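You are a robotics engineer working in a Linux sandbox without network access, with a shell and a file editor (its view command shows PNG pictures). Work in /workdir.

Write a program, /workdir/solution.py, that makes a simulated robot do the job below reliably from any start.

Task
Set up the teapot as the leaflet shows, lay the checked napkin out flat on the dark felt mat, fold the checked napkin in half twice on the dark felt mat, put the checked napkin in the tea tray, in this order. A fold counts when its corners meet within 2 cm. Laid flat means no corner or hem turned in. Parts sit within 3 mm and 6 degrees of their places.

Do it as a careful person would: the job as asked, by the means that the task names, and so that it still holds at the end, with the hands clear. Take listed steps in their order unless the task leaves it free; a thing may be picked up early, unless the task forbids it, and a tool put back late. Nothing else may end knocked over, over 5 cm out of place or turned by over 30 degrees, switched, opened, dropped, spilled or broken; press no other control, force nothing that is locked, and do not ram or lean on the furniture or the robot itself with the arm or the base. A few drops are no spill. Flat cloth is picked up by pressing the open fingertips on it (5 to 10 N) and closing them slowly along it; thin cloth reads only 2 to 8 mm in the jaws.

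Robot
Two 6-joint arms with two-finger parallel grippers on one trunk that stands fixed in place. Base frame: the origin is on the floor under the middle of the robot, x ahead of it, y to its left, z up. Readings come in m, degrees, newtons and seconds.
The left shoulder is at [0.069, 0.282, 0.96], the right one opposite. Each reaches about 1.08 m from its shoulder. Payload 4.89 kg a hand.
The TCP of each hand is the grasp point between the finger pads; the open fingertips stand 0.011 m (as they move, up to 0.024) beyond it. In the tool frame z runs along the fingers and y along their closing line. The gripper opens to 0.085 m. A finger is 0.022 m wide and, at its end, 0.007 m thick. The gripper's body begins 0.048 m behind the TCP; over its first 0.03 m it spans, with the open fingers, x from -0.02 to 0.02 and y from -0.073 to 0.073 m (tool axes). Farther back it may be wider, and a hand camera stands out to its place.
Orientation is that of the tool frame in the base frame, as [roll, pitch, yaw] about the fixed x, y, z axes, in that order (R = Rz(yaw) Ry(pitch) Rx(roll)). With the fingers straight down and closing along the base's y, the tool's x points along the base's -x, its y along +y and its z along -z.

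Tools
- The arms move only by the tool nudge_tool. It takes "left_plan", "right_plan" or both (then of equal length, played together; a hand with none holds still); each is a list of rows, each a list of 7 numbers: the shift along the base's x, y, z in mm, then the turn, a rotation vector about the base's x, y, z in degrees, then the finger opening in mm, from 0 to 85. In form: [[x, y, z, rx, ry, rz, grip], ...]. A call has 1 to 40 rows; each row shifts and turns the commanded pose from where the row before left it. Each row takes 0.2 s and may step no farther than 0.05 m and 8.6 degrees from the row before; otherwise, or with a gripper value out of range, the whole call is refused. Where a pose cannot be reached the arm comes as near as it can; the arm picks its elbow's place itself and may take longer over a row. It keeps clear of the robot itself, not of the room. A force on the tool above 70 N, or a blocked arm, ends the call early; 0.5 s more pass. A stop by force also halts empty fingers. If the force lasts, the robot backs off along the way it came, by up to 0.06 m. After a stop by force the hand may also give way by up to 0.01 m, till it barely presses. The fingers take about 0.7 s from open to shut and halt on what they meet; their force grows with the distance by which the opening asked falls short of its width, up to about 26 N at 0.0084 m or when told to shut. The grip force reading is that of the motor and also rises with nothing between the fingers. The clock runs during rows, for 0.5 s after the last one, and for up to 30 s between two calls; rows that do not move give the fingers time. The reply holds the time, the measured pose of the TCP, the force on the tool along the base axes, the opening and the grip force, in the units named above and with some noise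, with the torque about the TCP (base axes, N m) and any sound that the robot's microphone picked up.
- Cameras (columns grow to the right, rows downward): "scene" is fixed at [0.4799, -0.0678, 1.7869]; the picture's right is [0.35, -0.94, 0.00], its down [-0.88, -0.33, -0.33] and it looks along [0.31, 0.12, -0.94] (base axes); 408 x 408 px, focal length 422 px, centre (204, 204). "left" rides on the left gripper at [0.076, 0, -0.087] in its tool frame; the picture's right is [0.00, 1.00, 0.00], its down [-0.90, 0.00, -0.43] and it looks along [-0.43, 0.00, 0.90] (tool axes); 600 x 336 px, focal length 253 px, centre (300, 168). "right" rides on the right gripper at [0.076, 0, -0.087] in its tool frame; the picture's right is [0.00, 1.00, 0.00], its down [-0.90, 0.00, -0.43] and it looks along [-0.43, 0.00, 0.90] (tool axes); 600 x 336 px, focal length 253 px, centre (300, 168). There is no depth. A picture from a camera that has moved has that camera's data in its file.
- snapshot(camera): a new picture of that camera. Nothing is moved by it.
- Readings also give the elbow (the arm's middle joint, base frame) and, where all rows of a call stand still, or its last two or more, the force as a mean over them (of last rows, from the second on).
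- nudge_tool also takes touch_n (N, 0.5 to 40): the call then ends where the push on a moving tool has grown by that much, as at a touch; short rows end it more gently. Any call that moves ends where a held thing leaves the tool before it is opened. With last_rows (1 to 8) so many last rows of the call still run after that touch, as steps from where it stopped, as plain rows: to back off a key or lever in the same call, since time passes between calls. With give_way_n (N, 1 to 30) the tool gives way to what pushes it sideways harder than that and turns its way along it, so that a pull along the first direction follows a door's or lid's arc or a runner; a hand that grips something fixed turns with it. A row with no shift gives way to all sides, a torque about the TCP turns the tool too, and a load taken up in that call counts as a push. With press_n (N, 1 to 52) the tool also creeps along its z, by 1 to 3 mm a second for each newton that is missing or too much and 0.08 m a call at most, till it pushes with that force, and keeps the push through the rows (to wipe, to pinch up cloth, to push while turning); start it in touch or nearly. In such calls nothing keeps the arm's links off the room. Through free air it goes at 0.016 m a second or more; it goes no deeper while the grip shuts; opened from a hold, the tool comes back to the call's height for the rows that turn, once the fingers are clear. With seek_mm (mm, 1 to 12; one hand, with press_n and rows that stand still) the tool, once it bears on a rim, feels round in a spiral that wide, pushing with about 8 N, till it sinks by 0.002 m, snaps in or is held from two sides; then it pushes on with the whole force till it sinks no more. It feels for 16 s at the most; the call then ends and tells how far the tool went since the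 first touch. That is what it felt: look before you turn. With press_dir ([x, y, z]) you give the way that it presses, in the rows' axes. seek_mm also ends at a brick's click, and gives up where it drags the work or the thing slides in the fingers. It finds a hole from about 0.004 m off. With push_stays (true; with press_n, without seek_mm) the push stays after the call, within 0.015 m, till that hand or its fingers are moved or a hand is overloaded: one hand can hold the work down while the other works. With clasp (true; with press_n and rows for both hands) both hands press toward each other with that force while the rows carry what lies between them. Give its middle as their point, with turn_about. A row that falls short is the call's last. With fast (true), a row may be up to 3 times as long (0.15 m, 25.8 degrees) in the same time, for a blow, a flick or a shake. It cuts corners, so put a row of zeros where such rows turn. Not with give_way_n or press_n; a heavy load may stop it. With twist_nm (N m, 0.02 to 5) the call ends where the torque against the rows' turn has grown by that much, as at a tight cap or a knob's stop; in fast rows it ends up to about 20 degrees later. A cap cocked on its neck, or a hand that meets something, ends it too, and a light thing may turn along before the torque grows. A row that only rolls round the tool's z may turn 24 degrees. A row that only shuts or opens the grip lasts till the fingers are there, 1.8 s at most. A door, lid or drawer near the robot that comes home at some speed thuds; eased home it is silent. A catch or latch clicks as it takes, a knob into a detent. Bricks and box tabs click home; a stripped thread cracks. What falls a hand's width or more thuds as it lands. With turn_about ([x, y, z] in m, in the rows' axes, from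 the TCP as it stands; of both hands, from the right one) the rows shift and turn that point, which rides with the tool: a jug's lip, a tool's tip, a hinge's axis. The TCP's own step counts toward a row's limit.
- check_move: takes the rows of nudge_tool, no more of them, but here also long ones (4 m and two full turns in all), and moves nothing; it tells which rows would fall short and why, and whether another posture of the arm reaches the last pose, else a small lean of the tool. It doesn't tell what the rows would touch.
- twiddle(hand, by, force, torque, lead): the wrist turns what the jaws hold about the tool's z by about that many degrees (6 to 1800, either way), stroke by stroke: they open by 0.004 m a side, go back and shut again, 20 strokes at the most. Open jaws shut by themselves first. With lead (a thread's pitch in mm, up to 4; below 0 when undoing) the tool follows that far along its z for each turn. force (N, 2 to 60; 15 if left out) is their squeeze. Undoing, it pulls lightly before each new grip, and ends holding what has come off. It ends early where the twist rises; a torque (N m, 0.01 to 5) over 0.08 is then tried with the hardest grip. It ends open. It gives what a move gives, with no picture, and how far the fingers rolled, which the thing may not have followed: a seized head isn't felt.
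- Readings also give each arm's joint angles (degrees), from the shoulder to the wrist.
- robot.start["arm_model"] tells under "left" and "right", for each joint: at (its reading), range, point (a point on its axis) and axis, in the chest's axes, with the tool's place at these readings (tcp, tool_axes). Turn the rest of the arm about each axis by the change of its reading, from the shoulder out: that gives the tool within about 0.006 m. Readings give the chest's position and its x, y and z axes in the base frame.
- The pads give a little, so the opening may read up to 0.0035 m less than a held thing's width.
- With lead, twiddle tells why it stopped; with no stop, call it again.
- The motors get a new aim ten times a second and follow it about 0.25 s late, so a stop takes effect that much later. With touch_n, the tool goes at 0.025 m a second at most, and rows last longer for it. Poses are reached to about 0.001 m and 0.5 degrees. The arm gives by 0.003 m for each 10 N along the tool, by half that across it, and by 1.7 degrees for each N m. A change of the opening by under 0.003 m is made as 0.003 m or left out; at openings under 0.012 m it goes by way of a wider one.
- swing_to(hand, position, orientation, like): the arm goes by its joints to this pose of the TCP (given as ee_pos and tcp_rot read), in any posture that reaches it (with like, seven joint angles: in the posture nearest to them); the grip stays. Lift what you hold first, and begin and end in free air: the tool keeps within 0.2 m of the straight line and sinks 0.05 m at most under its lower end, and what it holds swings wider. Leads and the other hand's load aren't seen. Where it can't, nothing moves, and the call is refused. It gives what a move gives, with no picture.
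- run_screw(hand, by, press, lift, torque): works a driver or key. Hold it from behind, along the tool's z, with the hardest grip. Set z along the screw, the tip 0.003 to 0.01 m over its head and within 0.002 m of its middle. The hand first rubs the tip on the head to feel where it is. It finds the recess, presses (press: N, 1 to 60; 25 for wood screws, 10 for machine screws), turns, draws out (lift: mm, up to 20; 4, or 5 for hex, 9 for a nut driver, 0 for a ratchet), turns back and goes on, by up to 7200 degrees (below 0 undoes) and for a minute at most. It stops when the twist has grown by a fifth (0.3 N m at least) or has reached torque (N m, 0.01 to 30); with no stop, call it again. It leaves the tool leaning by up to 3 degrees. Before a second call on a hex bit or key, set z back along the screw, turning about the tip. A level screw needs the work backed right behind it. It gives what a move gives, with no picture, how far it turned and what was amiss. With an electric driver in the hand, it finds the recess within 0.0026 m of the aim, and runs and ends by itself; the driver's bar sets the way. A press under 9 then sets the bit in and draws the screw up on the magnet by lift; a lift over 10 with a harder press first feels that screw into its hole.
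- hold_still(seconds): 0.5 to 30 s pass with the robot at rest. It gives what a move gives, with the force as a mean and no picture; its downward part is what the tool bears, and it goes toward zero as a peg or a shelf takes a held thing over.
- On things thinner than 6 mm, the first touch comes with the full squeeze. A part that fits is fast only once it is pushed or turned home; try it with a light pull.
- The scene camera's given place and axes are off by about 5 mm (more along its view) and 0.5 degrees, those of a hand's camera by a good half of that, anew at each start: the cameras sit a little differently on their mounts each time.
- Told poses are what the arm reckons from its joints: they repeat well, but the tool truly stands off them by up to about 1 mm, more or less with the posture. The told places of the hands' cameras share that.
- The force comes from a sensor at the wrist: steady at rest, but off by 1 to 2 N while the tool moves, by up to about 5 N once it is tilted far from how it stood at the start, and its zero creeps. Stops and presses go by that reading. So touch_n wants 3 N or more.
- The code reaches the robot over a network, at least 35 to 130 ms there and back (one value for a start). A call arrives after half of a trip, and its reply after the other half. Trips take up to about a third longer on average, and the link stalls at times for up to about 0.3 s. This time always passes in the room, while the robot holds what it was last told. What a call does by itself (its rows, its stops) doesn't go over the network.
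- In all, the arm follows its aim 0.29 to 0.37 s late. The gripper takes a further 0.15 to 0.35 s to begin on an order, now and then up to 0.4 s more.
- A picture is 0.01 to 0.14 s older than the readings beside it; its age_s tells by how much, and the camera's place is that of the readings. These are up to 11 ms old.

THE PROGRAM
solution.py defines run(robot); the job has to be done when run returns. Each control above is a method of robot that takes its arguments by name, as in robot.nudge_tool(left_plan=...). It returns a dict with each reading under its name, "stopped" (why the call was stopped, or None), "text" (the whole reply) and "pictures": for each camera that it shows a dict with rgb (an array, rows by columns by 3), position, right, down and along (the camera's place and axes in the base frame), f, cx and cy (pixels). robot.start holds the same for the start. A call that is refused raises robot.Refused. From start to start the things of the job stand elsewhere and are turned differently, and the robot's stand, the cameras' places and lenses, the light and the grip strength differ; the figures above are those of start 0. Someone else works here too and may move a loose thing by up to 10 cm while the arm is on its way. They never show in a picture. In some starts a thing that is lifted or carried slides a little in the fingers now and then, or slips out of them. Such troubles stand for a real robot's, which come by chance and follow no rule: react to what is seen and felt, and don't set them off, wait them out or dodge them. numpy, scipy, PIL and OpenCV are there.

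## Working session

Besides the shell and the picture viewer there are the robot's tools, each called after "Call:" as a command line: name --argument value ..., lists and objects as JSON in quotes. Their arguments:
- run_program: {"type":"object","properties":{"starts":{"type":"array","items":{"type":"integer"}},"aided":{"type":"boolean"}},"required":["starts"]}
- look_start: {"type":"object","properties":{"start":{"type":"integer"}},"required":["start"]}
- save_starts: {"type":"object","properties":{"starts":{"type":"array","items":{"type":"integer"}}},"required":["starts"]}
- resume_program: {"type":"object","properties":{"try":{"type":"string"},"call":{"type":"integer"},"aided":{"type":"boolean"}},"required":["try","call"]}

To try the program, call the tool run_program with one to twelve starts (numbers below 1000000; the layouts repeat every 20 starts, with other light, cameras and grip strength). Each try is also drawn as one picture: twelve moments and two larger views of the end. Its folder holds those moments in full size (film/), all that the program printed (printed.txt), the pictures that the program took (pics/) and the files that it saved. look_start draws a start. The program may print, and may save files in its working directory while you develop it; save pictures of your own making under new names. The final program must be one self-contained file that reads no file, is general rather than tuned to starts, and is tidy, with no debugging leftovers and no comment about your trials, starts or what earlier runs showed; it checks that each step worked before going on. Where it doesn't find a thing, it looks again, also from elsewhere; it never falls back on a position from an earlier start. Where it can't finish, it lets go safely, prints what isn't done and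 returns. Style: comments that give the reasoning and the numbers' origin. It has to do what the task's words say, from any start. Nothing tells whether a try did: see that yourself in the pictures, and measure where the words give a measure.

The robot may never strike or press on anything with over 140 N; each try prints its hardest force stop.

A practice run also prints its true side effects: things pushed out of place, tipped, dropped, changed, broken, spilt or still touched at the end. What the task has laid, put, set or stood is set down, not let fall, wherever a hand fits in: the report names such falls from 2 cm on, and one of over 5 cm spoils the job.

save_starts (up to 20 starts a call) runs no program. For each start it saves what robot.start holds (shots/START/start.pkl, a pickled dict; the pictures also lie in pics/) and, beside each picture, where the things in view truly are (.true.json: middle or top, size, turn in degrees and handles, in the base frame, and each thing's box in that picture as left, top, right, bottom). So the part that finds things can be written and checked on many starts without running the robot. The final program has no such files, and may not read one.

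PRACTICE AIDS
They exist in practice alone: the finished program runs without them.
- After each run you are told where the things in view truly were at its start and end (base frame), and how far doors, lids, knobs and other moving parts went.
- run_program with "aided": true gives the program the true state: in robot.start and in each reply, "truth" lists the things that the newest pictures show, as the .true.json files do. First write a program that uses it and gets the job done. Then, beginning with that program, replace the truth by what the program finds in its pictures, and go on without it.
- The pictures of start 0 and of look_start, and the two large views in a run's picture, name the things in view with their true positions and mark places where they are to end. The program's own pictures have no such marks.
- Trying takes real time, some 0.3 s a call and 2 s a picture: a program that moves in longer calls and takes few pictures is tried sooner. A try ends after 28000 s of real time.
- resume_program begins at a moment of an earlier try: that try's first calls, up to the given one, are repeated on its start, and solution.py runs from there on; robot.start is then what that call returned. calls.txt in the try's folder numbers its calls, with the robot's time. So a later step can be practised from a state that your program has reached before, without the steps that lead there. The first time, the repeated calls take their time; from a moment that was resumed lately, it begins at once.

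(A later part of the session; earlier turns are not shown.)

```bash
cd /workdir/dev; cat p3_table.py; cat dbg.py cx.py
```

```text
# ---------------------------------------------------------------- what stands where

PARTS = (GLASS, TEALIGHT, CROSS, POT, INFUSER, LID)  # in the leaflet's order


def note(*words):
    print(*words)


class Table:
    """Knows where things stand, finds them again, and moves the hands safely among them."""

    def __init__(self, rig):
        self.rig = rig
        self.place = {}                      # thing -> its pose when last seen
        self.level = {}                      # hand -> height of the felt as that arm reckons it
        self.scene_shift = np.zeros(3)       # what the scene camera's findings are off by
        self.front = 0.0                     # x of the table's near edge
        self.heap = np.zeros((0, 4))         # posts that enclose the napkin

    # -- surveying

    def parked(self, hand):
        """Beside and in front of the table, out of the scene camera's sight lines."""
        return tool((hand.base[0] + 0.36, hand.base[1] + hand.side * 0.03, hand.base[2] + 0.05))

    def park(self, *hands):
        for hand in hands or self.rig.hands:
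            if np.linalg.norm(hand.pose.p - self.parked(hand).p) > 0.02:
                self.travel(hand, self.parked(hand))

    def scene(self):
        view = self.rig.scene()
        view.camera = view.camera.moved(self.scene_shift)
        return view

    def survey(self):
        """Calibrates the cameras and finds mat, tray, warmer and the loose parts."""
        rig = self.rig
        rig.go({hand: [self.parked(hand)] for hand in rig.hands})
        view = self.scene()
        found = MAT.candidates(view, (0.5, -0.6), (1.1, 0.6), TABLE + MAT_THICK * MM, 1)
        if not found or found[0][1] < 0.3:
            raise Stuck("the felt mat is not to be seen")
        rough = MAT.fit(view, found[0][0], (10, 10, 0, 0, 0, 5))[0]
        rig.cast = colour_cast(view, rough)
        for hand in rig.hands:
            self.place[MAT] = self.calibrate(hand, rough)
        self.scene_shift = at(self.place[MAT].p - rough.p, 0)
        self.front = self.place[MAT].p[0] - (MAT_HALF + 35) * MM
        view = self.scene()
        middle = self.place[MAT].p
        found = TRAY.candidates(view, middle - (0.3, 0.7, 0), middle + (0.3, 0.7, 0), TABLE, 1)
        if not found or found[0][1] < 0.3:
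            raise Stuck("the tea tray is not to be seen")
        self.place[TRAY] = TRAY.fit(view, found[0][0], (10, 10, 0, 0, 0, 5))[0]
        for thing in (WARMER, *PARTS):
            self.spot(thing, view)

    def calibrate(self, hand, mat):
        """Looks at the mat from two sides: the fingers tell the camera's mount, the mat's
        edges (a 36 cm square) its place and height, the felt the colour cast."""
        pictures = [self.rig.robot.start["pictures"][hand.name]]
        for yaw, back, lean in ((-20, 0.12, 0), (-50, 0.17, 15)):
            hand.go(tool(mat.p - back * toward(hand.side * yaw) + 0.24 * UP, hand.side * yaw, lean), rest=1)
            pictures.append(hand.picture())
        hand.go(self.parked(hand))
        mount, share = camera_on_tool(pictures)
        if share > 0.5:
            hand.mount = mount
        views = [hand.view(picture) for picture in pictures[1:]]
        fits = [MAT.fit(view, mat, (15, 15, 5, 0, 0, 3), reaches=(16, 8, 4, 2, 1.5, 1.5))[0] for view in views]
        mat = upright(np.mean([fit.p for fit in fits], axis=0), fits[0].yaw)
        hand.cast = colour_cast(views[0], mat)
        self.level[hand] = mat.p[2]
        note("cal", hand.name, share, mount.p - CAMERA.p, [f.p for f in fits], hand.cast)
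        return mat

    def ground(self, xy, hand=None):
        """Height of what lies under xy: felt, tray or bare table."""
        felt = self.level[hand or self.rig.right]
        if np.all(np.abs(self.place[TRAY].into(at(xy, 0))[:2]) < TRAY_INSIDE * MM):
            return felt + (TRAY_FLOOR - MAT_THICK) * MM
        if np.all(np.abs(self.place[MAT].into(at(xy, 0))[:2]) < MAT_HALF * MM):
            return felt
        return felt - MAT_THICK * MM

    def spot(self, thing, view):
        """Looks for a thing in a scene picture, first where it last was. Tells whether it was found."""
        middle, last = self.place[MAT].p, self.place.get(thing)
        # Wood is as warm as amber glass, and the leaflet's drawings are as blue as the warmer.
        least = 0.7 if thing is GLASS else 0.45
        if last:
            for pose, score in thing.candidates(view, last.p - 0.008, last.p + 0.008, middle[2], 1):
                if score > least and abs(wrap(pose.yaw - last.yaw, 90 if thing is CROSS else 180)) * thing.turns < 10:
                    return True
        for pose, score in thing.candidates(view, middle - (0.25, 0.65, 0), middle + (0.25, 0.6, 0), middle[2], 8):
            if score > least and (thing is not WARMER or self.ground(pose.p) > self.ground(middle)):
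                self.place[thing] = upright(at(pose.p, self.ground(pose.p)), pose.yaw)
                return True
        return False

    def others(self, thing):
        return [(other, pose) for other, pose in self.place.items() if other is not thing and other.solid.any()]

    def measure(self, thing, view, near, radius, z=None):
        """The thing's exact pose in a hand's picture, searched within `radius` of `near`, or None."""
        best, best_share = None, 0.55
        for rough, score in thing.candidates(view, near - radius, near + radius, near[2] if z is None else z, 3):
            if score < 0.2 or best_share > 0.75:
                break
            for flip in (0, 180) if thing is POT else (0,):  # from afar, spout and handle look alike
                pose, share = thing.fit(view, upright(rough.p, rough.yaw + flip), (5, 5, 2, 3, 3, 5 * thing.turns),
                                        self.others(thing), reaches=(6, 4, 2.5, 1.5, 1.5))
                if share > best_share:
                    best, best_share = pose, share
        note("measure", thing.name, None if best is None else (best.p, best.yaw, best.tilt), best_share)
        return best

    def refit(self, thing, view, pose):
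        """The exact pose of a thing that is known to a few millimetres, or None if it is not there."""
        best, best_share = None, 0.45
        for shift in np.array([(0, 0, 0), (0, 0, -1), (1, 0, 0), (-1, 0, 0), (0, 1, 0), (0, -1, 0), (0, 0, 1)]) * 2.5 * MM:
            fit, share = thing.fit(view, pose, (3, 3, 3, 3, 3, 4 * thing.turns), self.others(thing),
                                   reaches=(5, 3, 2, 1.5, 1.5), start=pose.moved(shift))
            if share > best_share + 0.02:
                best, best_share = fit, share
            if best_share > 0.85:
                break
        note("refit", thing.name, None if best is None else ((best.p - pose.p) / MM, wrap(best.yaw - pose.yaw), best.tilt), best_share)
        return best

    def search(self, thing):
        """Looks the table over with the hands' cameras for a part that the scene camera does not show."""
        middle = self.place[MAT].p
        for hand, aside in ((self.rig.right, 0.0), (self.rig.right, -0.28), (self.rig.left, 0.12), (self.rig.left, 0.35)):
            for ahead in (-0.1, 0.08):
                spot = middle + (ahead, aside, 0)
                self.travel(hand, tool(spot + (-0.05, 0, 0.17), 0, 5))
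                view = hand.view()
                pose = self.measure(thing, view, spot, 0.2, self.ground(spot, hand))
                if pose:
                    self.place[thing] = pose
                    return
            self.park(hand)
        raise Stuck(f"the {thing.name} is not to be found")

    # -- keeping clear

    def posts(self, skip=()):
        return np.concatenate([self.heap, *(thing.posts_at(pose) for thing, pose in self.place.items() if thing not in skip)])

    def clearance(self, points, posts):
        """Least distance from the points to the posts, or to the leaflet that leans back
        from about 8 cm behind the mat."""
        middle = self.place[MAT].p
        leaflet = middle[0] + (MAT_HALF + 70) * MM + 0.4 * (points[:, 2] - middle[2]) - points[:, 0]
        low, high = points.min(0) - 0.1, points.max(0) + 0.1
        posts = posts[np.all((posts[:, :2] > low[:2]) & (posts[:, :2] < high[:2]), axis=1)]
        gaps = np.maximum(np.linalg.norm(points[:, None, :2] - posts[:, :2], axis=2) - posts[:, 2],
                          points[:, None, 2] - posts[:, 3])
        return min(gaps.min(initial=0.1), leaflet.min())

    def route(self, start, via, goal, points, posts, margin):
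        """Poses from start by way of `via` to goal, each raised as far as the posts ask, and those raises."""
        run = np.cumsum([0, apart(start.p, via), apart(via, goal.p) + 1e-6])
        shares = np.linspace(0, 1, int(max(run[2] / 0.015, swept_angle(start, goal) / 6, abs(start.p[2] - goal.p[2]) / 0.02)) + 2)
        poses = between(start, goal, shares)
        raises = []
        for pose, share in zip(poses, shares):
            pose.p[:2] = [np.interp(share * run[2], run, corners) for corners in zip(start.p[:2], via, goal.p[:2])]
            spots = pose.out(points)
            near = posts[np.linalg.norm(posts[:, :2] - pose.p[:2], axis=1) < 0.2 + posts[:, 2]]
            over = np.linalg.norm(spots[:, None, :2] - near[:, :2], axis=2) < near[:, 2] + margin
            raises.append((near[:, 3] + 0.6 * margin - spots[:, 2:])[over].max(initial=0))
        # The arm rounds corners, so it climbs two steps early and not much steeper than 45 degrees.
        steps = np.abs(np.subtract.outer(*[np.arange(len(poses))] * 2))
        raises = (np.array(raises) - 0.02 * np.maximum(steps - 1, 0)).max(1)
        return [pose.raised(height) for pose, height in zip(poses, raises)], raises

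    def travel(self, hand, goal, load=None, skip=(), land=True):
        """Goes to `goal` over or round what stands about; without `land` it stays above what is there.

        A load (points in the tool frame) goes slowly and by the lowest way, so that it does
        not fall far if it slips. Returns why the move stopped early, or None.
        """
        start, posts, points = hand.pose, self.posts(skip), gripper_points(hand.opening)
        vias, margin, speed = [start.p[:2]], 25 * MM, 0.22
        if load is not None:
            points, margin, speed = np.concatenate([points, load]), 14 * MM, 0.1
            middle, way = (start.p + goal.p) / 2, goal.p - start.p
            vias += [(middle + along * way + aside * unit(np.cross(UP, way)))[:2]
                     for along in (-0.5, -0.25, 0, 0.25, 0.5) for aside in (-0.18, -0.12, -0.06, 0.06, 0.12, 0.18)]

        def cost(route):
            poses, raises = route
            lengths = np.linalg.norm(np.diff([pose.p for pose in poses], axis=0), axis=1)
            beyond = min(pose.p[0] for pose in poses) < min(start.p[0], goal.p[0], self.front + 0.04) - 0.01
            return lengths @ (1 + (raises[1:] / 0.025) ** 2) + 10 * beyond + 10 * (not hand.reaches(*poses, spare=0))

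        poses, raises = min((self.route(start, via, goal, points, posts, margin) for via in vias), key=cost)
        legs = [[poses[0]]] * bool(raises[0] > 3 * MM) + [poses[1:]] + [[goal]] * bool(land and raises[-1] > 0)
        for leg in legs:
            stopped = hand.go(*leg, speed=speed)
            if stopped:
                return stopped
        return None


np.set_printoptions(suppress=True, precision=4, linewidth=200)
def truth_of(reply):
    out = {}
    for t in reply.get("truth") or []:
        out.setdefault(t["name"] + ("_top" if "top" in t else ""), t)
    return out
def shot(rig, cam, name):
    r = rig.robot.snapshot(camera=cam)
    cv2.imwrite(f"{name}.png", r["pictures"][cam]["rgb"][:, :, ::-1])
    import pickle
    r["last"] = {k: v for k, v in rig.reading.items() if k != "pictures"}
    pickle.dump(r, open(f"{name}.pkl", "wb"))
    return r
def state(hand, label=""):
    r = hand.rig.reading
    n = hand.name
    print(label, n, "p", hand.pose.p, "F", r[n + "_contact_force"], "T", r[n + "_ft_torque"], "w %.1f" % hand.opening, "gf", r[n + "_gripper_force"], r.get("stopped"), "t", r["time_s"])
def note(*words):
    def f(w):
        if isinstance(w, (float, np.floating)): return round(float(w), 3)
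        if isinstance(w, tuple): return " ".join(str(f(x)) for x in w)
        return w
    print(*[f(w) for w in words])
def save_state(table, name="state.pkl"):
    import pickle
    rig = table.rig
    pickle.dump(dict(start=rig.robot.start if not hasattr(rig, "start0") else rig.start0, cast=rig.cast,
                     hands={h.name: (h.mount.p, h.mount.R, h.cast, table.level[h], h.grip) for h in rig.hands},
                     place={t.name: (p.p, p.R) for t, p in table.place.items()}, shift=table.scene_shift, front=table.front), open(name, "wb"))
def load_state(robot, path):
    import pickle
    d = pickle.load(open(path, "rb"))
    class Stub: start = d["start"]
    rig = Rig(Stub); rig.robot = robot; rig.start0 = d["start"]; rig.cast = d["cast"]
    rig.reading = robot.hold_still(seconds=0.5)
    table = Table(rig)
    for h in rig.hands:
        p, R, h.cast, table.level[h], h.grip = d["hands"][h.name]; h.mount = Pose(p, R)
    things = {t.name: t for t in (MAT, TRAY, WARMER, *PARTS)}
    table.place.update({things[n]: Pose(*v) for n, v in d["place"].items()})
    table.scene_shift, table.front = d["shift"], d["front"]
    return table
def nap(rig, label, cam="scene"):
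    r = shot(rig, cam, label)
    t = truth_of(r).get("checked napkin")
    print(label, None if t is None else {k: v for k, v in t.items() if k not in ("name", "box", "corners")})
    return t
def st(rig, label): print(label, "w %.1f %.1f" % (rig.left.opening, rig.right.opening), "gf", rig.reading["left_gripper_force"], rig.reading["right_gripper_force"], rig.reading["stopped"], "t", rig.reading["time_s"])
def pinch(table, spots, span=45, press=7, name=None, end=17, up=4.0):
    """spots: {hand: (middle point, yaw, lean, drift)}; drift: unit vector along which the hand follows one finger"""
    rig = table.rig
    if any(abs(h.grip - span) > 1 for h in spots): rig.set_grips({h: span for h in spots})
    g = {h: tips_at(at(p, table.ground(p, h) + 0.011 * abs(np.sin(np.radians(lean)))), span, yaw, lean) for h, (p, yaw, lean, _) in spots.items()}
    for h in g:
        if not h.reaches(g[h], g[h].raised(0.06), spare=0): print("REACH", h.name, h.slack(g[h]))
    rig.go({h: [h.pose.raised(max(0, 0.83 - h.pose.p[2])), g[h].raised(0.06)] for h in g})
    rig.go({h: [g[h].raised(0.005)] for h in g}, speed=0.1, rest=1)
    rig.go({h: [g[h].raised(0.004)] for h in g}, speed=0.02)
    for h in g:
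        print("off", h.name, (h.pose.p - g[h].raised(0.004).p) / MM)
        if name: shot(rig, h.name, name + "a" + h.name[0])
    ws = list(np.linspace(span, end, int(round((span - end) / 4)) + 1))
    rig.nudge({h: [[0] * 6 + [span]] * 5 + [[*(np.array(spots[h][3]) * (a - b) / 2), 0, 0, 0, b] for a, b in zip(ws, ws[1:])] + [[0] * 6 + [end]] * 3 for h in g}, press_n=press, press_dir=[0, 0, -1])
    rig.nudge({h: [[0, 0, up, 0, 0, 0, end], [0] * 6 + [end]] for h in g})
    print("F", [h.force[2] for h in g])
    rig.nudge({h: [[0] * 7] for h in g})
    for h in g:
        h.grip = 0
        if name: shot(rig, h.name, name + "b" + h.name[0])
    st(rig, "pinched")
def unpinch(table, outs, span=45, press=4, still=1.0, step=4):
    rig = table.rig
    ws = [0] + list(np.arange(13, span + 0.1, step))
    rig.nudge({h: [[0] * 7] * 4 + [[*(unit(o) * (b - a) / 2 * still), 0, 0, 0, b] for a, b in zip(ws, ws[1:])] + [[0] * 6 + [ws[-1]]] * 2 for h, o in outs.items()}, press_n=press, press_dir=[0, 0, -1])
    for h in outs: h.grip = ws[-1]
def top_view(table, hand, point, name, h=0.2):
    hand.set_grip(85)
    hand.go(tool(at(point, 0.743 + h) + (0.02, 0, 0), 0, -12), rest=1)
    return nap(table.rig, name, hand.name)
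def pair(table, frame, *P, yaw=-90, lean=0, hands=None, **kw):
    """P: (x, z, half, tilt) in the frame; left hand's yaw, the right one mirrored"""
    rig = table.rig
    def one(h, x, z, half, tilt):
        R = turned([0, -tilt, 0]) @ tool((0, 0, 0), yaw * h.side, lean).R
        return upright(at(frame.p, table.level[h]), frame.yaw) @ Pose(np.array((x, h.side * half, z)) - tip_reach(0) * R[:, 2], R)
    paths = {h: [one(h, *p) for p in P] for h in hands or rig.hands}
    for h in paths:
        if not h.reaches(*paths[h], spare=0): print("REACH", h.name, [round(h.slack(p), 3) for p in paths[h]])
    r = rig.go(paths, **kw)
    for h in paths:
        if np.linalg.norm(h.pose.p - paths[h][-1].p) > 0.004: print("SHORT", h.name, (h.pose.p - paths[h][-1].p) / MM)
    return r
def slip_out(table, hands, opening=16):
    rig = table.rig
    for h in hands: h.grip = opening
    rig.go({h: [h.pose.raised(opening / 2 * MM * abs(h.pose.R[2, 1]))] for h in hands}, rest=4)
    rig.go({h: [backed(h.pose, 0.04)] for h in hands}, speed=0.05)
    rig.go({h: [h.pose.raised(0.06)] for h in hands})
def begin(robot):
    table = load_state(robot, "/workdir/runs/009_start1/state.pkl"); rig = table.rig
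    for h in rig.hands: h.grip = min(85, round(h.opening))
    return table, rig, rig.left, rig.right
O = np.zeros(3)
```

```bash
cd /workdir/dev; cat p4_tea.py; for f in c9.py c12.py c14.py e5.py mk.sh mont.py lib.py tl.py; do echo "## $f"; cat $f; done
```

```text
# ---------------------------------------------------------------- setting up the teapot

class Step:
    """One panel of the leaflet. Lengths in mm.

    on, seat: what the part goes on and how far above that its foot ends; entry: how far above
    the seat it first meets an edge; width: what the jaws read on it; tips: how far above its
    foot the lowest corner of the fingertips goes; lean: the most that the tool may lean at the
    seat; turns: the turns against the warmer that are right, if it is not round.
    """

    def __init__(self, on, seat, entry, width, tips, lean, turns=None):
        self.on, self.seat, self.entry, self.width = on, seat * MM, entry * MM, width
        self.tips, self.lean, self.turns = tips * MM, lean, turns


STEPS = {GLASS: Step(WARMER, seat=6, entry=3, width=46.8, tips=4.5, lean=20),
         TEALIGHT: Step(GLASS, seat=3, entry=10, width=38, tips=8, lean=20),
         CROSS: Step(WARMER, seat=35.5, entry=8.5, width=4, tips=3, lean=25, turns=(0, 90, 180, 270)),
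         POT: Step(WARMER, seat=49.5, entry=0.5, width=6.5, tips=70.5, lean=15, turns=(-90,)),
         INFUSER: Step(POT, seat=25.5, entry=50.5, width=55, tips=49.5, lean=25),
         LID: Step(INFUSER, seat=53, entry=7, width=17, tips=16.5, lean=25)}
PLAY = 16.0        # the jaws open this much wider than the part, mm
LOOK = 55 * MM     # a picture from this far back shows the whole part clear of the fingers
CARRY = 10 * MM    # how high things are carried where the way is free


class Grasp:
    """A way to take a part: the tool's pose in the part's frame."""

    def __init__(self, thing, pose, yaw, lean, side=0):
        step = STEPS[thing]
        self.thing, self.yaw, self.lean, self.side = thing, yaw, lean, side
        point = (step.tips + 11 * MM * abs(np.sin(np.radians(lean))) * (thing is not POT)) * UP
        if thing is CROSS:  # by one arm, clear of the two that cross it
            point = point - 22 * MM * toward(yaw) * (-1 if lean < 0 else 1)
        if thing is POT:  # the belly is wider than the jaws, so by the rim, one finger inside
            point = point + 26.3 * MM * side * toward(yaw + 90)
        level = upright(pose.p, pose.yaw)
        self.tool = level.inverse() @ tips_at(pose.p + point, step.width, yaw, lean)

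    def at(self, pose):
        return upright(pose.p, pose.yaw) @ self.tool

    def again(self, pose, planned):
        """The same grasp on the part as it was measured from close by."""
        turn = wrap(pose.yaw - planned.yaw, 90) if self.thing is CROSS else 0
        return Grasp(self.thing, pose, self.yaw + turn, self.lean, self.side)


def backed(pose, distance=LOOK):
    return pose.moved(-distance * pose.R[:, 2])


def outline_points(thing):
    """Points round a thing's foot, for carrying it clear of others."""
    return np.concatenate([circle(r / MM, 0, 12 if r > 15 * MM else 4) + (x, y, 0) for x, y, r, _ in thing.posts])


class TeaSet:
    """Builds the set up in the leaflet's order. Only the right arm reaches the warmer."""

    def __init__(self, table):
        self.table, self.rig, self.place = table, table.rig, table.place
        self.seated = [WARMER]

    def set_up(self):
        self.measure_warmer()
        for thing in PARTS:
            for _ in range(10):  # a part takes one move, or up to three with relays; the rest are second tries
                if self.move(*self.approach(thing)):
                    self.seated.append(thing)
                    break
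            else:
                raise Stuck(f"the {thing.name} is not in its place")
        self.table.park()

    def measure_warmer(self):
        hand = self.rig.right
        if WARMER not in self.place:
            raise Stuck("the warmer is not to be seen")
        rough = self.place[WARMER]
        for aside in (0, 25, -25):
            yaw = heading(rough.p - hand.base) + aside
            self.table.travel(hand, backed(tips_at(rough.p + 0.05 * UP - 0.02 * toward(yaw), OPEN, yaw, 10), 0.04))
            view = hand.view()
            found = self.table.measure(WARMER, view, rough.p, 0.03)
            if found:
                # The notches, found by trying them all round, say how the cross and the spout lie.
                points, tangents = segments(WARMER.bars, 3)
                turns = [upright(found.p, yaw) for yaw in np.arange(-45, 45, 1.0)]
                scores = [view.edge_strength(*view.normals(turn.out(points)[None], tangents @ turn.R.T), 0.7).mean()
                          for turn in turns]
                self.place[WARMER] = WARMER.fit(view, turns[int(np.argmax(scores))], (2, 2, 2, 0, 0, 1), reaches=(2, 1.5, 1.5))[0]
                note("warmer", self.place[WARMER].p, self.place[WARMER].yaw, np.sort(scores)[[-1, -8]])
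                return
        raise Stuck("the warmer is not to be made out")

    def seat(self, thing, turn=0.0):
        step = STEPS[thing]
        return upright(self.place[step.on].p + step.seat * UP, self.place[WARMER].yaw + turn)

    def sits(self, thing, pose):
        """Within 2 mm and 4 degrees, which leaves 1 mm and 2 degrees for the error of measuring."""
        seat, turns = self.seat(thing), STEPS[thing].turns
        askew = min(abs(wrap(pose.yaw - seat.yaw - turn)) for turn in turns) if turns else 0
        note("sits", thing.name, (pose.p - seat.p) / MM, askew, pose.tilt)
        return apart(pose.p, seat.p) < 2 * MM and abs(pose.p[2] - seat.p[2]) < 2 * MM and max(askew, pose.tilt) < 4

    # -- planning

    def grasps(self, thing, hand, without=None):
        """The grasps that this hand reaches with room to spare, the best first."""
        pose = self.place[thing]
        step, azimuth = STEPS[thing], heading(pose.p - hand.base)
        yaws = wrap(pose.yaw + np.arange(0, 360, 90)) if thing is CROSS else wrap(azimuth + np.arange(-150, 151, 15))
        points = gripper_points(step.width + PLAY)
        skip = [thing, without] + [other for other in self.seated if other is not WARMER or thing not in (GLASS, TEALIGHT)]
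        posts, ground = self.table.posts(skip), self.table.ground(pose.p, hand)
        found = []
        for yaw, lean, side in itertools.product(yaws, range(0, 41, 5), (1, -1) if thing is POT else (0,)):
            # Leaning only serves the reach, so it is always away from the robot.
            lean *= 1 if abs(wrap(yaw - azimuth)) <= 90 else -1
            grasp = Grasp(thing, pose, yaw, lean, side)
            goal = grasp.at(pose)
            if hand.reaches(goal, goal.raised(0.02), backed(goal)) and abs(lean) <= (30 if thing is POT else 40):
                room = min(self.table.clearance(tool_pose.out(points), posts) for tool_pose in (goal, backed(goal, LOOK / 2)))
                if room > 3 * MM and goal.out(points[-27:])[:, 2].min() > ground + 10 * MM:
                    found.append((abs(lean) / 10 + abs(wrap(yaw - azimuth)) / 60 + 3 * ramp(room, 20 * MM, 0), grasp))
        return [grasp for _, grasp in sorted(found, key=lambda pair: pair[0])]

    def way_in(self, grasp):
        """The part's pose in its seat with which the right arm gets it there in this grasp, or None."""
        hand, thing = self.rig.right, grasp.thing
        step = STEPS[thing]
        if abs(grasp.lean) > step.lean:
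            return None
        turns = step.turns
        if turns is None:
            ahead = heading(self.seat(thing).p - hand.base) - yaw_and_swing(grasp.tool)[0] - self.place[WARMER].yaw
            turns = [ahead] if grasp.lean >= 0 else [ahead + 150, ahead - 150]
        for turn in turns:
            goal = grasp.at(self.seat(thing, turn))
            if hand.reaches(goal, goal.raised(step.entry + 0.01), goal.raised(0.035), spare=8 * MM):
                return self.seat(thing, turn)
        return None

    def relay(self, thing, wanted):
        """(hand, grasp, place): the shortest move of a part to a free place on the mat that `wanted` likes."""
        pose, posts, points = self.place[thing], self.table.posts([thing]), gripper_points(STEPS[thing].width + PLAY)
        options = [(hand, grasp) for hand in self.rig.hands for grasp in self.grasps(thing, hand)[:4]]
        steps = np.arange(-0.12, 0.121, 0.02)
        spots = [self.place[MAT].out((x, y, 0)) for x in steps for y in steps]
        for spot in sorted(spots, key=lambda spot: apart(spot, pose.p)) if options else ():
            for turn in (0, 45, -45) if thing is POT else (0,):
                goal = upright(spot, pose.yaw + turn)
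                if self.table.clearance(goal.out(outline_points(thing)), posts) < 20 * MM or not wanted(goal):
                    continue
                for hand, grasp in sorted(options, key=lambda option: abs(option[1].lean)):
                    goal = upright(at(spot, self.table.level[hand]), goal.yaw)
                    held = grasp.at(goal)
                    if hand.reaches(held, backed(held)) and self.table.clearance(held.out(points), posts) > 10 * MM:
                        return hand, grasp, goal
        return None

    def plan(self, thing):
        """The next move for this part: into its seat, else nearer, else a neighbour out of the way."""
        pose, right = self.place[thing], self.rig.right
        for grasp in self.grasps(thing, right):
            seat = self.way_in(grasp)
            if seat:
                return right, grasp, seat
        move = self.relay(thing, lambda goal: apart(goal.p, right.base) < 0.87 and apart(goal.p, pose.p) > 0.03)
        others = [other for other in PARTS if other is not thing and other in self.place and other not in self.seated]
        for other in sorted(others, key=lambda other: apart(self.place[other].p, pose.p))[:2]:
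            if move:
                break
            points = gripper_points(STEPS[thing].width + PLAY)
            needs = [grasp.at(pose).out(points) for hand in self.rig.hands for grasp in self.grasps(thing, hand, other)[:6]]
            move = self.relay(other, lambda goal: any(self.table.clearance(need, other.posts_at(goal)) > 15 * MM
                                                      for need in needs))
        if not move:
            raise Stuck(f"no hand gets at the {thing.name}")
        return move

    # -- doing

    def find_loose(self):
        """Finds the parts that are still to go in anew: someone may have moved them."""
        self.table.park()
        view = self.table.scene()
        for thing in PARTS:
            if thing not in self.seated and not self.on_warmer(thing) and not self.table.spot(thing, view):
                self.place.pop(thing, None)

    def on_warmer(self, thing):
        return thing in self.place and apart(self.place[thing].p, self.place[WARMER].p) < 0.04

    def approach(self, thing):
        """Plans the next move and brings the hand to where it sees the part lie as planned."""
        for attempt in range(8):
            if not self.on_warmer(thing) and (attempt == 0 or thing not in self.place):
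                self.find_loose()
            if thing not in self.place:
                self.table.search(thing)
            hand, grasp, goal = self.plan(thing)
            part, planned = grasp.thing, self.place[grasp.thing]
            self.table.park(*(other for other in self.rig.hands if other is not hand))
            hand.set_grip(STEPS[part].width + PLAY)
            self.table.travel(hand, backed(grasp.at(planned)))
            view = hand.view()
            if self.on_warmer(part):
                pose = self.table.refit(part, view, planned)
            else:
                pose = self.table.measure(part, view, planned.p, 0.025, self.table.ground(planned.p, hand))
            if pose is None:
                del self.place[part]
                self.place.pop(thing, None)
                continue
            self.place[part] = pose
            turn = wrap(pose.yaw - planned.yaw, 90 if part is CROSS else 360) * part.turns
            if apart(pose.p, planned.p) < 10 * MM and abs(turn) < 10:
                return hand, grasp.again(pose, planned), goal
        raise Stuck(f"the {thing.name} is not to be found")

    def holds(self, hand, thing):
        """The pads give by up to 3.5 mm; empty jaws go on to 9 mm under the width, or shut."""
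        width = STEPS[thing].width
        return max(width - 5, 1.5) < hand.opening < width + 4

    def let_go(self, hand, thing):
        hand.set_grip(STEPS[thing].width + 12)
        hand.go(backed(hand.pose, 0.02), speed=0.05)
        hand.go(backed(hand.pose, LOOK - 0.02), speed=0.1, rest=1)

    def in_hand(self, hand, thing, held):
        """The part's pose in the tool frame; it shifts as the jaws close and may slide later."""
        view = hand.view()
        pose = self.table.refit(thing, view, view.gripper @ held)
        return held if pose is None else view.gripper.inverse() @ pose

    def move(self, hand, grasp, goal):
        """Takes a part and puts it at `goal`. Tells whether it then sits in its seat."""
        thing, step = grasp.thing, STEPS[grasp.thing]
        into_seat = apart(goal.p, self.place[WARMER].p) < 0.02
        start = grasp.at(self.place[thing])
        hand.go(backed(start, 0.02), speed=0.1)
        hand.settle(backed(start, 0.02), within=0.5 * MM)
        if not hand.go(start, touch_n=5):
            hand.set_grip(step.width - 9)  # 9 mm short gives the full squeeze
        note("take", thing.name, hand.name, grasp.yaw, grasp.lean, hand.opening, self.rig.reading["stopped"])
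        if not self.holds(hand, thing):
            self.let_go(hand, thing)
            return False

        # A steep grip on the pot's rim does not last, so on the mat the pot only skims the felt.
        lift = 3 * MM if thing is POT and not into_seat else CARRY
        hand.go(start.raised(lift), speed=0.04, rest=1)
        held = self.in_hand(hand, thing, grasp.tool.inverse())
        over = grasp.at(goal).raised(lift)
        self.table.travel(hand, over, held.out(outline_points(thing)), skip=[thing], land=not into_seat)
        if self.holds(hand, thing):
            if into_seat:
                self.insert(hand, thing, held, goal)
            else:
                hand.go(over.raised(-lift - 3 * MM), speed=0.01, touch_n=4)
        arrived = self.holds(hand, thing)
        last = hand.pose @ held
        self.let_go(hand, thing)
        if arrived and not into_seat:
            self.place[thing] = upright(last.p, last.yaw)
            return False
        pose = self.table.refit(thing, hand.view(), goal) if apart(last.p, goal.p) < 0.03 else None
        if pose is None:
            del self.place[thing]
            return False
        self.place[thing] = pose
        return into_seat and self.sits(thing, pose)

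    def insert(self, hand, thing, held, seat):
        """Lowers the held part into its seat; where it meets an edge it tries a little to each side."""
        step = STEPS[thing]
        for aside in np.array([(0, 0), (0, 0), (1, 0), (-1, 0), (0, 1), (0, -1)]) * 1.3 * MM:
            held = self.in_hand(hand, thing, held)
            goal = seat.moved(at(aside, 0)) @ held.inverse()
            above = goal.raised(step.entry + 3 * MM)
            hand.go(above.raised(max(0, hand.pose.p[2] - above.p[2])), above, speed=0.06)
            hand.settle(above)
            hand.go(goal.raised(-2.5 * MM), speed=0.01, touch_n=4)
            gap = hand.pose.p[2] - goal.p[2]
            note("insert", thing.name, "gap", gap / MM, "tilt", (hand.pose @ held).tilt, "slack", hand.slack(above))
            # The fingers meet the glass's rim 2 mm before the tealight is down.
            if gap < (4.5 if thing is TEALIGHT else 2.0) * MM or not self.holds(hand, thing):
                return
            hand.go(above, speed=0.03, rest=1)
        hand.go(goal, speed=0.01, touch_n=4)
## c9.py
def run(robot):
    table = load_state(robot, "/workdir/runs/009_start1/state.pkl"); rig = table.rig
    L, R = rig.left, rig.right
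    L.grip = 85; R.grip = 40
    t = nap(rig, "t0")
    K = np.array(t["own_corners"])
    hem = unit(at(K[0] - K[3], 0)); inward = np.cross(hem, UP)
    pinch(table, L, K[0] - 0.018 * hem + 0.048 * inward, -inward)
    pinch(table, R, K[3] + 0.018 * hem + 0.048 * inward, -inward)
    print("apart", apart(L.pose.p, R.pose.p))
    rig.go({h: [h.pose.raised(0.05)] for h in (L, R)}, speed=0.08); st(rig, "up")
    half = 0.121
    both(table, (0.85, 0.25, half, 15), (1.0, 0.27, half, 45), rest=3, speed=0.12); nap(rig, "h2", "left"); st(rig, "far")
    both(table, (0.98, 0.24, half, 45), (0.89, 0.18, half, 30), (0.73, 0.04, half, 0), (0.715, 0.022, half, 0), speed=0.12); nap(rig, "h4", "left"); shot(rig, "right", "h5"); st(rig, "down")
    both(table, (0.725, 0.002, half, 0), speed=0.04)
    shot(rig, "left", "h6"); shot(rig, "right", "h7")
    rig.nudge({h: [[0] * 7] * 3 + [[-5, 0, 0, 0, 0, 0, 0]] * 4 for h in (L, R)}, press_n=3, press_dir=[0, 0, -1])
    unpinch(table, {L: (-1, 0, 0), R: (-1, 0, 0)})
    shot(rig, "left", "o1"); shot(rig, "right", "o2")
    rig.go({h: [backed(h.pose, 0.05)] for h in (L, R)}, speed=0.08)
    table.park(R)
    top_view(table, L, (0.76, -0.03), "t1", 0.26)
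    table.park(L); nap(rig, "s2")
## c12.py
def run(robot):
    table, rig, L, R = begin(robot)
    t = nap(rig, "t0")
    K = np.array(t["own_corners"])
    a, b = (K[0] + K[1]) / 2, (K[2] + K[3]) / 2
    way = unit(at(a - b, 0))
    pinch(table, {L: (a - 0.016 * way, heading(-way), 0, O), R: (b + 0.02 * way, heading(way), 0, O)}, name="p")
    half = apart(L.pose.p, R.pose.p) / 2
    here = upright((L.pose.p + R.pose.p) / 2, heading(way) - 90)
    pair(table, here, (0, 0.16, half, 0), speed=0.1, rest=1); st(rig, "up"); nap(rig, "h1", "left")
    mat = upright(table.place[MAT].p, 0)
    pair(table, mat, (0.13, 0.15, half, 45), speed=0.1, rest=1)
    pair(table, mat, (0.1, 0.12, half, 45), (-0.02, 0.025, half, 50), (-0.08, 0.008, half, 50), speed=0.1, rest=1); st(rig, "down"); nap(rig, "h2", "left"); shot(rig, "right", "h3")
    slip_out(table, (L, R))
    table.park(R)
    top_view(table, L, (0.8, -0.03), "t1", 0.2)
    table.park(L); nap(rig, "s2")
## c14.py
def run(robot):
    table, rig, L, R = begin(robot)
    t = nap(rig, "t0")
    K = np.array(t["own_corners"])
    m = K.mean(0)
    L.go(tool((0.62, 0.2, 0.86), -50, 60), rest=1)
    pinch(table, {R: (m - (0.131, 0, 0), 0, 0, O)}, span=60, name="p"); nap(rig, "l0", "left")
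    low = R.pose
    R.go(low.raised(0.04), speed=0.08, rest=1); st(rig, "up"); nap(rig, "h0", "right"); shot(rig, "left", "l1")
    R.go(low, speed=0.08)
    R.set_grip(30); R.go(low.raised(0.06)); nap(rig, "h1", "right"); shot(rig, "left", "l2")
    pinch(table, {R: (m - (0.065, 0, 0), 0, 0, O)}, span=40, name="q")
    R.go(R.pose.raised(0.16), speed=0.08, rest=1); st(rig, "up"); nap(rig, "h2", "right"); shot(rig, "left", "l3")
    table.park(L)
    mat = upright(table.place[MAT].p, 0)
    pair(table, mat, (0.13, 0.15, 0, 45), speed=0.1, rest=1, hands=[R])
    pair(table, mat, (0.1, 0.12, 0, 45), (-0.02, 0.025, 0, 50), (-0.08, 0.008, 0, 50), speed=0.1, rest=1, hands=[R]); st(rig, "down")
    slip_out(table, (R,))
    top_view(table, R, (0.78, -0.03), "t1", 0.14)
## e5.py
def run(robot):
    rig = Rig(robot); table = Table(rig); table.survey()
    try:
        TeaSet(table).set_up()
    except Stuck as e:
        print("STUCK", e)
    save_state(table)
    print("-" * 1900)
## mk.sh
#!/bin/bash
# mk.sh extra.py ... : solution.py = parts + extras
cd /workdir/dev
cat p[0-9]_*.py "$@" > ../solution.py
python -m py_compile ../solution.py && wc -l ../solution.py
## mont.py
#!/usr/bin/env python3
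"""mont.py out.png scale cols [-r] files..."""
import sys, cv2, numpy as np, os
out, sc, cols = sys.argv[1], float(sys.argv[2]), int(sys.argv[3])
fs = sys.argv[4:]; rot = '-r' in fs; fs=[f for f in fs if f!='-r']
ims=[]
for f in fs:
    im=cv2.imread(f)
    if rot and im.shape[1]==600: im=cv2.rotate(im,cv2.ROTATE_180)
    im=cv2.resize(im,None,fx=sc,fy=sc,interpolation=cv2.INTER_CUBIC if sc>1 else cv2.INTER_AREA)
    cv2.putText(im,os.path.basename(f)[:-4],(5,16),0,0.5,(0,255,255),1)
    ims.append(im)
H=max(i.shape[0] for i in ims); W=max(i.shape[1] for i in ims)
rows=(len(ims)+cols-1)//cols
M=np.zeros((rows*H,cols*W,3),np.uint8)
for k,i in enumerate(ims): M[k//cols*H:k//cols*H+i.shape[0],k%cols*W:k%cols*W+i.shape[1]]=i
cv2.imwrite(out,M)
## lib.py
import os
_d=os.path.dirname(os.path.abspath(__file__))
import glob
for _f in sorted(glob.glob(_d+'/p[0-9]_*.py')): exec(compile(open(_f).read(),_f,'exec'))
from tl import *
def mount_of(run,cam):
    fs=sorted(glob.glob(f'/workdir/runs/{run}/pics/*_{cam}.png'))[:3]
    return camera_on_tool([ld(f) for f in fs])[0]
def hview(p,mount,opening=85,cast=(0,0)):
    g=told_pose(p)@CAMERA.inverse()
    return View(p,g@mount,g,opening,cast)
def draw(view,items,sc=3,crop=None,rot=True):
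    im=cv2.resize(view.rgb[:,:,::-1],None,fx=sc,fy=sc,interpolation=cv2.INTER_CUBIC)
    allp=[]
    for th,pose in items:
        pts,t=th.edges(pose.into(view.camera.p)); pts=pose.out(pts); pts=pts[view.shows(pts)]
        px=(view.pixel(pts)+.5)*sc-.5; allp.append(px)
        for x,y in px: cv2.circle(im,(int(round(x)),int(round(y))),1,(0,0,255),-1)
    if crop:
        a=np.concatenate(allp); c=(a.min(0)+a.max(0))/2
        im=cv2.getRectSubPix(im,(crop,crop),tuple(map(float,c)))
    return cv2.rotate(im,cv2.ROTATE_180) if rot else im
def save(ims,name='a',cols=3):
    H=max(i.shape[0] for i in ims); W=max(i.shape[1] for i in ims); rows=(len(ims)+cols-1)//cols
    M=np.zeros((rows*H,min(cols,len(ims))*W,3),np.uint8)
    for k,i in enumerate(ims): M[k//cols*H:k//cols*H+i.shape[0],k%cols*W:k%cols*W+i.shape[1]]=i
    cv2.imwrite(f'/workdir/v/{name}.png',M)
## tl.py
import pickle, json, numpy as np
np.set_printoptions(suppress=True,precision=2,linewidth=190)
def start(i): return pickle.load(open(f'/workdir/shots/{i}/start.pkl','rb'))
def truth(i):
    seen={}
    for c in ['scene','left','right']:
        for t in json.load(open(f'/workdir/shots/{i}/pics/000_{c}.true.json'))['things']:
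            seen.setdefault(t['name']+('_top' if 'top' in t else ''),t)
    return seen
class RB:
    def __init__(s,st): s.start=st
import cv2, glob
def ld(path):
    """picture dict from a run's pics/NNN_cam(.png)"""
    path=path.replace('.png','')
    j=json.load(open(path+'.json'))
    j['rgb']=cv2.imread(path+'.png')[:,:,::-1].copy()
    return j
```

```bash
cd /workdir/dev; cat p2_things.py | sed -n 1,214p
```

```text
# ---------------------------------------------------------------- the things and how to find them
# Sizes are in mm, measured in calibrated close-ups. A thing's frame has its origin in the
# middle of its foot and z up; the pot's x runs toward its handle.

def circle(radius, z, count=24):
    angle = np.arange(count) * 2 * np.pi / count
    return np.c_[radius * np.cos(angle), radius * np.sin(angle), np.full(count, z)] * MM


def rectangle(half_x, half_y, z):
    corners = np.array([(half_x, half_y, z), (-half_x, half_y, z), (-half_x, -half_y, z), (half_x, -half_y, z)])
    return np.stack([corners, np.roll(corners, -1, axis=0)], 1) * MM


def resampled(line, step):
    line = np.array(line, float)
    run = np.r_[0, np.cumsum(np.linalg.norm(np.diff(line, axis=0), axis=1))]
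    return np.stack([np.interp(np.arange(step / 2, run[-1], step), run, column) for column in line.T], 1)


def curve(corners):
    """A smooth (r, z) line through the corners, in steps of 0.05 mm."""
    r, z = np.array(corners, float).T
    heights = np.arange(z[0], z[-1], 0.05)
    return np.c_[CubicSpline(z, r)(heights), heights]


class Thing:
    """The shape and colours of something rigid.

    section: its cut through the axis as (r, z) corners; rings: circular edges (r, z);
    flanks: curved sides as (r, z) lines from the bottom up; tubes: (x, z, radius) lines;
    bars: straight edges; probes: (points, colour, wanted) for the rough search;
    posts: (x, y, radius, top) cylinders that enclose it, for clearance checks.
    """

    def __init__(self, name, probes, posts=(), section=None, rings=(), flanks=(), tubes=(), bars=None,
                 yaws=(0.0,), grid=3.0):
        self.name, self.probes, self.rings, self.bars, self.yaws = name, probes, rings, bars, yaws
        self.grid, self.posts = grid * MM, np.array(posts).reshape(-1, 4) * MM
        self.flanks = [curve(flank) * MM for flank in flanks]
        self.tubes = [resampled(tube, 3.5) * MM for tube in tubes]
        self.solid = np.zeros((200, 140), np.uint8)  # half-millimetre cells, z by r
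        if section is not None:
            cv2.fillPoly(self.solid, [np.round(np.array(section) * 2).astype(np.int32)], 1)
            self.solid = cv2.erode(self.solid, np.ones((3, 3)))
        self.turns = len(yaws) > 1

    def posts_at(self, pose):
        feet = pose.out(self.posts[:, :3] * (1, 1, 0))
        return np.c_[feet[:, :2], self.posts[:, 2], feet[:, 2] + self.posts[:, 3]]

    def blocks(self, points, eye):
        """Which points this thing hides from the eye, all in its own frame."""
        way = points[:, None] + unit(eye - points)[:, None] * np.arange(2, 120, 1.5)[:, None] * MM
        r, z = np.hypot(way[..., 0], way[..., 1]) * 2 / MM, way[..., 2] * 2 / MM
        inside = (z >= 0) & (self.solid[np.clip(z, 0, 199).astype(int), np.minimum(r, 139).astype(int)] > 0)
        for tube in self.tubes:
            for x, height, radius in tube[::2]:
                inside |= np.linalg.norm(way - (x, 0, height), axis=-1) < radius - 1 * MM
        return inside.any(1)

    def edges(self, eye):
        """Points and tangents of the edges and silhouettes that face the eye, in its own frame."""
        found = [] if self.bars is None else [segments(self.bars, int(np.clip(apart(*self.bars[0]) / (4 * MM), 4, 40)))]
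        for radius, z in self.rings:
            points = circle(radius, z, 48)
            found.append((points, unit(np.cross(UP, points))))
        for flank in self.flanks:
            dr, dz = unit(np.gradient(flank, axis=0)).T
            cosine = (flank[:, 0] + dr * (eye[2] - flank[:, 1]) / np.maximum(dz, 1e-3)) / apart(eye, (0, 0))
            real = np.abs(cosine) < 1
            for side in (1, -1) if real.any() else ():
                angle = np.radians(heading(eye)) + side * np.arccos(cosine[real])
                out = np.c_[np.cos(angle), np.sin(angle), 0 * angle]
                points = out * flank[real, :1] + UP * flank[real, 1:]
                tangents = unit(np.cross(out * dz[real, None] - UP * dr[real, None], eye - points))
                run = np.r_[0, np.cumsum(np.linalg.norm(np.diff(points, axis=0), axis=1))]
                spaced = np.unique(run // (3 * MM), return_index=True)[1]
                found.append((points[spaced], tangents[spaced]))
        for tube in self.tubes:
            middle = np.c_[tube[:, 0], 0 * tube[:, 0], tube[:, 1]]
            along = unit(np.gradient(middle, axis=0))
            found += [(middle + side * tube[:, 2:] * unit(np.cross(along, eye - middle)), along) for side in (1, -1)]
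        points, tangents = map(np.concatenate, zip(*found))
        seen = ~self.blocks(points, eye)
        return points[seen], tangents[seen]

    def fit(self, view, pose, spread, others=(), **how):
        """fit_pose for this thing; `others` are (thing, pose) pairs that may hide parts of it."""
        def outline(now):
            points, tangents = self.edges(now.into(view.camera.p))
            seen = view.shows(now.out(points))
            for thing, place in others:
                seen &= ~thing.blocks(place.into(now.out(points)), place.into(view.camera.p))
            return points[seen], tangents[seen]

        return fit_pose(view, outline, pose, spread, **how)

    def likeness(self, view, places, R):
        """0 to 1 for each of the places: how well the colours there fit this thing."""
        score = np.ones(len(places))
        for points, colour, wanted in self.probes:
            alive = np.flatnonzero(score > 0.08)
            score[score <= 0.08] = 0
            if len(alive):
                spots = places[alive, None] + points @ R.T
                if colour == "edge":
                    pixels, normals = view.normals(spots, np.cross(UP, points) @ R.T / MM / 25)
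                    share = ramp(view.edge_strength(pixels, normals, 1.0).mean(1), 0.0, 0.6)
                else:
                    share = view.sample(view.colour(colour), view.pixel(spots)).mean(1)
                score[alive] *= share if wanted else 1 - share
        return score

    def candidates(self, view, low, high, z, count=4):
        """The likeliest upright poses with the foot at height z, between the corners low and high."""
        x, y = np.meshgrid(np.arange(low[0], high[0], self.grid), np.arange(low[1], high[1], self.grid))
        places = np.c_[x.ravel(), y.ravel(), np.full(x.size, z)]
        first, colour, _ = self.probes[0]  # the first probe does not depend on the turn: a quick sieve
        places = places[view.sample(view.colour(colour), view.pixel(places[:, None] + first)).mean(1) > 0.3]
        scores = np.array([self.likeness(view, places, turned(yaw * UP)) for yaw in self.yaws])
        found = []
        while len(found) < count and scores.size and scores.max() > 0:
            turn, place = np.unravel_index(scores.argmax(), scores.shape)
            found.append((upright(places[place], self.yaws[turn]), scores.max()))
            scores[:, np.linalg.norm(places - places[place], axis=1) < 15 * MM] = 0
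        return found


def spokes(radii, z, beside=0.0):
    """Points along the four arms of the cross, or that far beside them."""
    arm = np.array([(r, side * beside, z) for r in radii for side in ((1, -1) if beside else (0,))]) * MM
    return np.concatenate([arm @ turned(yaw * UP).T for yaw in (0, 90, 180, 270)])


def line_points(*points):
    return np.array(points, float) * MM


NOTCH = np.array([[(50.3, y, 44), (55.3, y, 44)] for y in (3.7, -3.7)])
WARMER = Thing("warmer",
               probes=[(circle(53, 44, 12), "blue", True), (circle(25, 30, 12), "blue", True),
                       (circle(80, 20), "blue", False), (circle(56, 44), "edge", True)],
               section=[(0, 0), (56, 0), (56, 44), (50, 44), (50, 6), (0, 6)], rings=[(55.9, 44), (49.8, 44)],
               flanks=[[(55.9, 6), (55.9, 42)]],
               bars=np.concatenate([NOTCH @ turned(yaw * UP).T for yaw in (0, 90, 180, 270)]) * MM,
               posts=[(*circle(53, 0, 48)[k, :2] / MM, 4, 44) for k in range(48)])
GLASS = Thing("tealight glass",
              probes=[(circle(14, 11, 8), "warm", True), (circle(21, 12, 16), "warm", True),
                      (circle(40, 6, 8)[::2], "white", False), (circle(23.4, 12), "edge", True)],
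              section=[(0, 0), (22, 0), (23.4, 2), (23.4, 13), (20.5, 13), (20.5, 3), (0, 3)],
              rings=[(23.4, 13), (20.5, 13), (23.4, 2.2), (20.5, 2.6)], flanks=[[(23.4, 2), (23.4, 13)]],
              posts=[(0, 0, 23.5, 13)])
TEALIGHT = Thing("tealight",
                 probes=[(circle(7, 16, 6), "white", True), (circle(15, 16, 12), "white", True),
                         (circle(27, 16, 16), "white", False), (circle(19, 16), "edge", True)],
                 section=[(0, 0), (19, 0), (19, 16), (0, 16)], rings=[(19, 16), (19, 0.5)],
                 flanks=[[(19, 1), (19, 15)]], posts=[(0, 0, 19, 16)])
CROSS = Thing("warmer cross",
              probes=[(circle(1, 14, 3), "line", True), (spokes((12, 20, 28), 14), "line", True),
                      (spokes((38, 46, 55), 14), "line", True), (spokes((22, 45), 14, 12), "line", False),
                      (spokes((72,), 14), "line", False)],
              bars=np.concatenate([np.array([[(6, y, 14), (59, y, 14)] for y in (2, -2)]) @ turned(yaw * UP).T
                                   for yaw in (0, 90, 180, 270)]) * MM,
              posts=[(*p[:2] / MM, 5, 14) for p in spokes(range(0, 57, 8), 0)], yaws=np.arange(0, 90, 4.0), grid=2.0)
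POT_SIDE = [(31.5, 2.4), (42.5, 8.4), (46.5, 16.4), (49.3, 27.4), (48.4, 38.4), (45.4, 50.4), (37.3, 62.4)]
POT = Thing("teapot",
            probes=[(circle(38, 62, 12), "blue", True), (circle(14, 76, 8), "blue", False),
                    (circle(25, 76), "edge", True), (circle(110, 40, 12), "blue", False),
                    (line_points((58, 0, 60), (66, 0, 60), (74, 0, 58), (80, 0, 45)), "blue", True),
                    (line_points((-60, 0, 32), (-68, 0, 42), (-75, 0, 56), (-81, 0, 66)), "blue", True),
                    (line_points((68, 16, 60), (68, -16, 60), (-72, 18, 48), (-72, -18, 48)), "blue", False)],
            section=[(0, 0), *POT_SIDE, (30, 69), (28, 76), (25, 76), (25, 68), (45, 40), (40, 8), (0, 4)],
            rings=[(25, 76)], flanks=[POT_SIDE],
            tubes=[[(46, 58.2, 5.6), (66.8, 60.3, 5.6), (74.7, 56.6, 5.6), (78.4, 50.6, 5.6), (79.4, 35.9, 5.6),
                    (74.8, 26.5, 5.6), (69.8, 24, 5.6), (52, 20.9, 5.6)],
                   [(-53.4, 26.8, 9.1), (-66.2, 34.6, 7.8), (-69.5, 40.4, 7.2), (-73.7, 57.1, 5.8), (-83.8, 69.7, 4.9)]],
            posts=[(0, 0, 50, 50), (0, 0, 44, 62), (0, 0, 32, 76), (55, 0, 7, 65), (67, 0, 7, 65), (79, 0, 7, 62),
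                   (-58, 0, 10, 42), (-70, 0, 8, 60), (-81, 0, 7, 75)], yaws=np.arange(0, 360, 6.0))
INFUSER = Thing("tea infuser",
                probes=[(circle(24.5, 60, 12), "grey", True), (circle(12, 60, 8), "grey", True),
                        (circle(24.5, 60), "line", True), (circle(27.5, 60), "edge", True),
                        (circle(21.7, 60), "edge", True), (circle(38, 60, 12), "blue", False)],
                section=[(0, 0), (21, 0), (23.8, 3), (23.8, 50), (27.5, 50.5), (27.5, 60), (21.7, 60), (21.7, 4), (0, 4)],
                rings=[(27.5, 60.2), (21.7, 60.2), (27.5, 50.5), (23.8, 3)], flanks=[[(23.8, 4), (23.8, 48)]],
                posts=[(0, 0, 27.5, 60)], grid=2.0)
LID = Thing("teapot lid",
            probes=[(circle(10, 20, 6), "blue", True), (circle(22, 12, 12), "blue", True),
                    (circle(38, 10, 16), "blue", False), (circle(28, 10), "edge", True)],
            section=[(0, 0), (20, 0), (20, 6), (28, 7), (28, 10.3), (6.5, 16), (8.5, 28), (7, 33), (0, 33)],
            rings=[(28, 10.3)], flanks=[[(6.6, 17), (8.6, 27), (8.2, 31)]], posts=[(0, 0, 28, 14), (0, 0, 9, 33)])

MAT_HALF, MAT_THICK = 180.0, 3.0
MAT = Thing("felt mat",
            probes=[(circle(120, 0, 12), "felt", True), (segments(rectangle(168, 168, 0), 8)[0], "felt", True),
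                    (segments(rectangle(192, 192, 0), 8)[0], "felt", False)],
            bars=rectangle(MAT_HALF, MAT_HALF, 0), yaws=np.arange(-45, 45, 5.0), grid=8.0)
TRAY_FLOOR, TRAY_INSIDE = 6.0, np.array([186.0, 111.0])
TRAY = Thing("tea tray",
             probes=[(circle(60, 6, 12), "warm", True), (segments(rectangle(185, 110, 24), 8)[0], "warm", True),
                     (segments(rectangle(215, 138, 10), 8)[0], "warm", False)],
             bars=rectangle(194, 119, 21), yaws=np.arange(-90, 90, 5.0), grid=8.0,
             posts=[(*p[:2] / MM, 7, 24) for p in segments(rectangle(190, 115, 0), 36)[0]])


def colour_cast(view, mat):
    """The tint that a camera gives the grey felt."""
    x, y = np.meshgrid(*[np.linspace(-0.16, 0.16, 25)] * 2)
    points = mat.out(np.c_[x.ravel(), y.ravel(), 0 * x.ravel()])
    pixels = view.pixel(points[view.shows(points)])[None]
    return tuple(float(np.median(view.sample(tint, pixels))) + old for tint, old in zip(view.tint(), view.cast))
```

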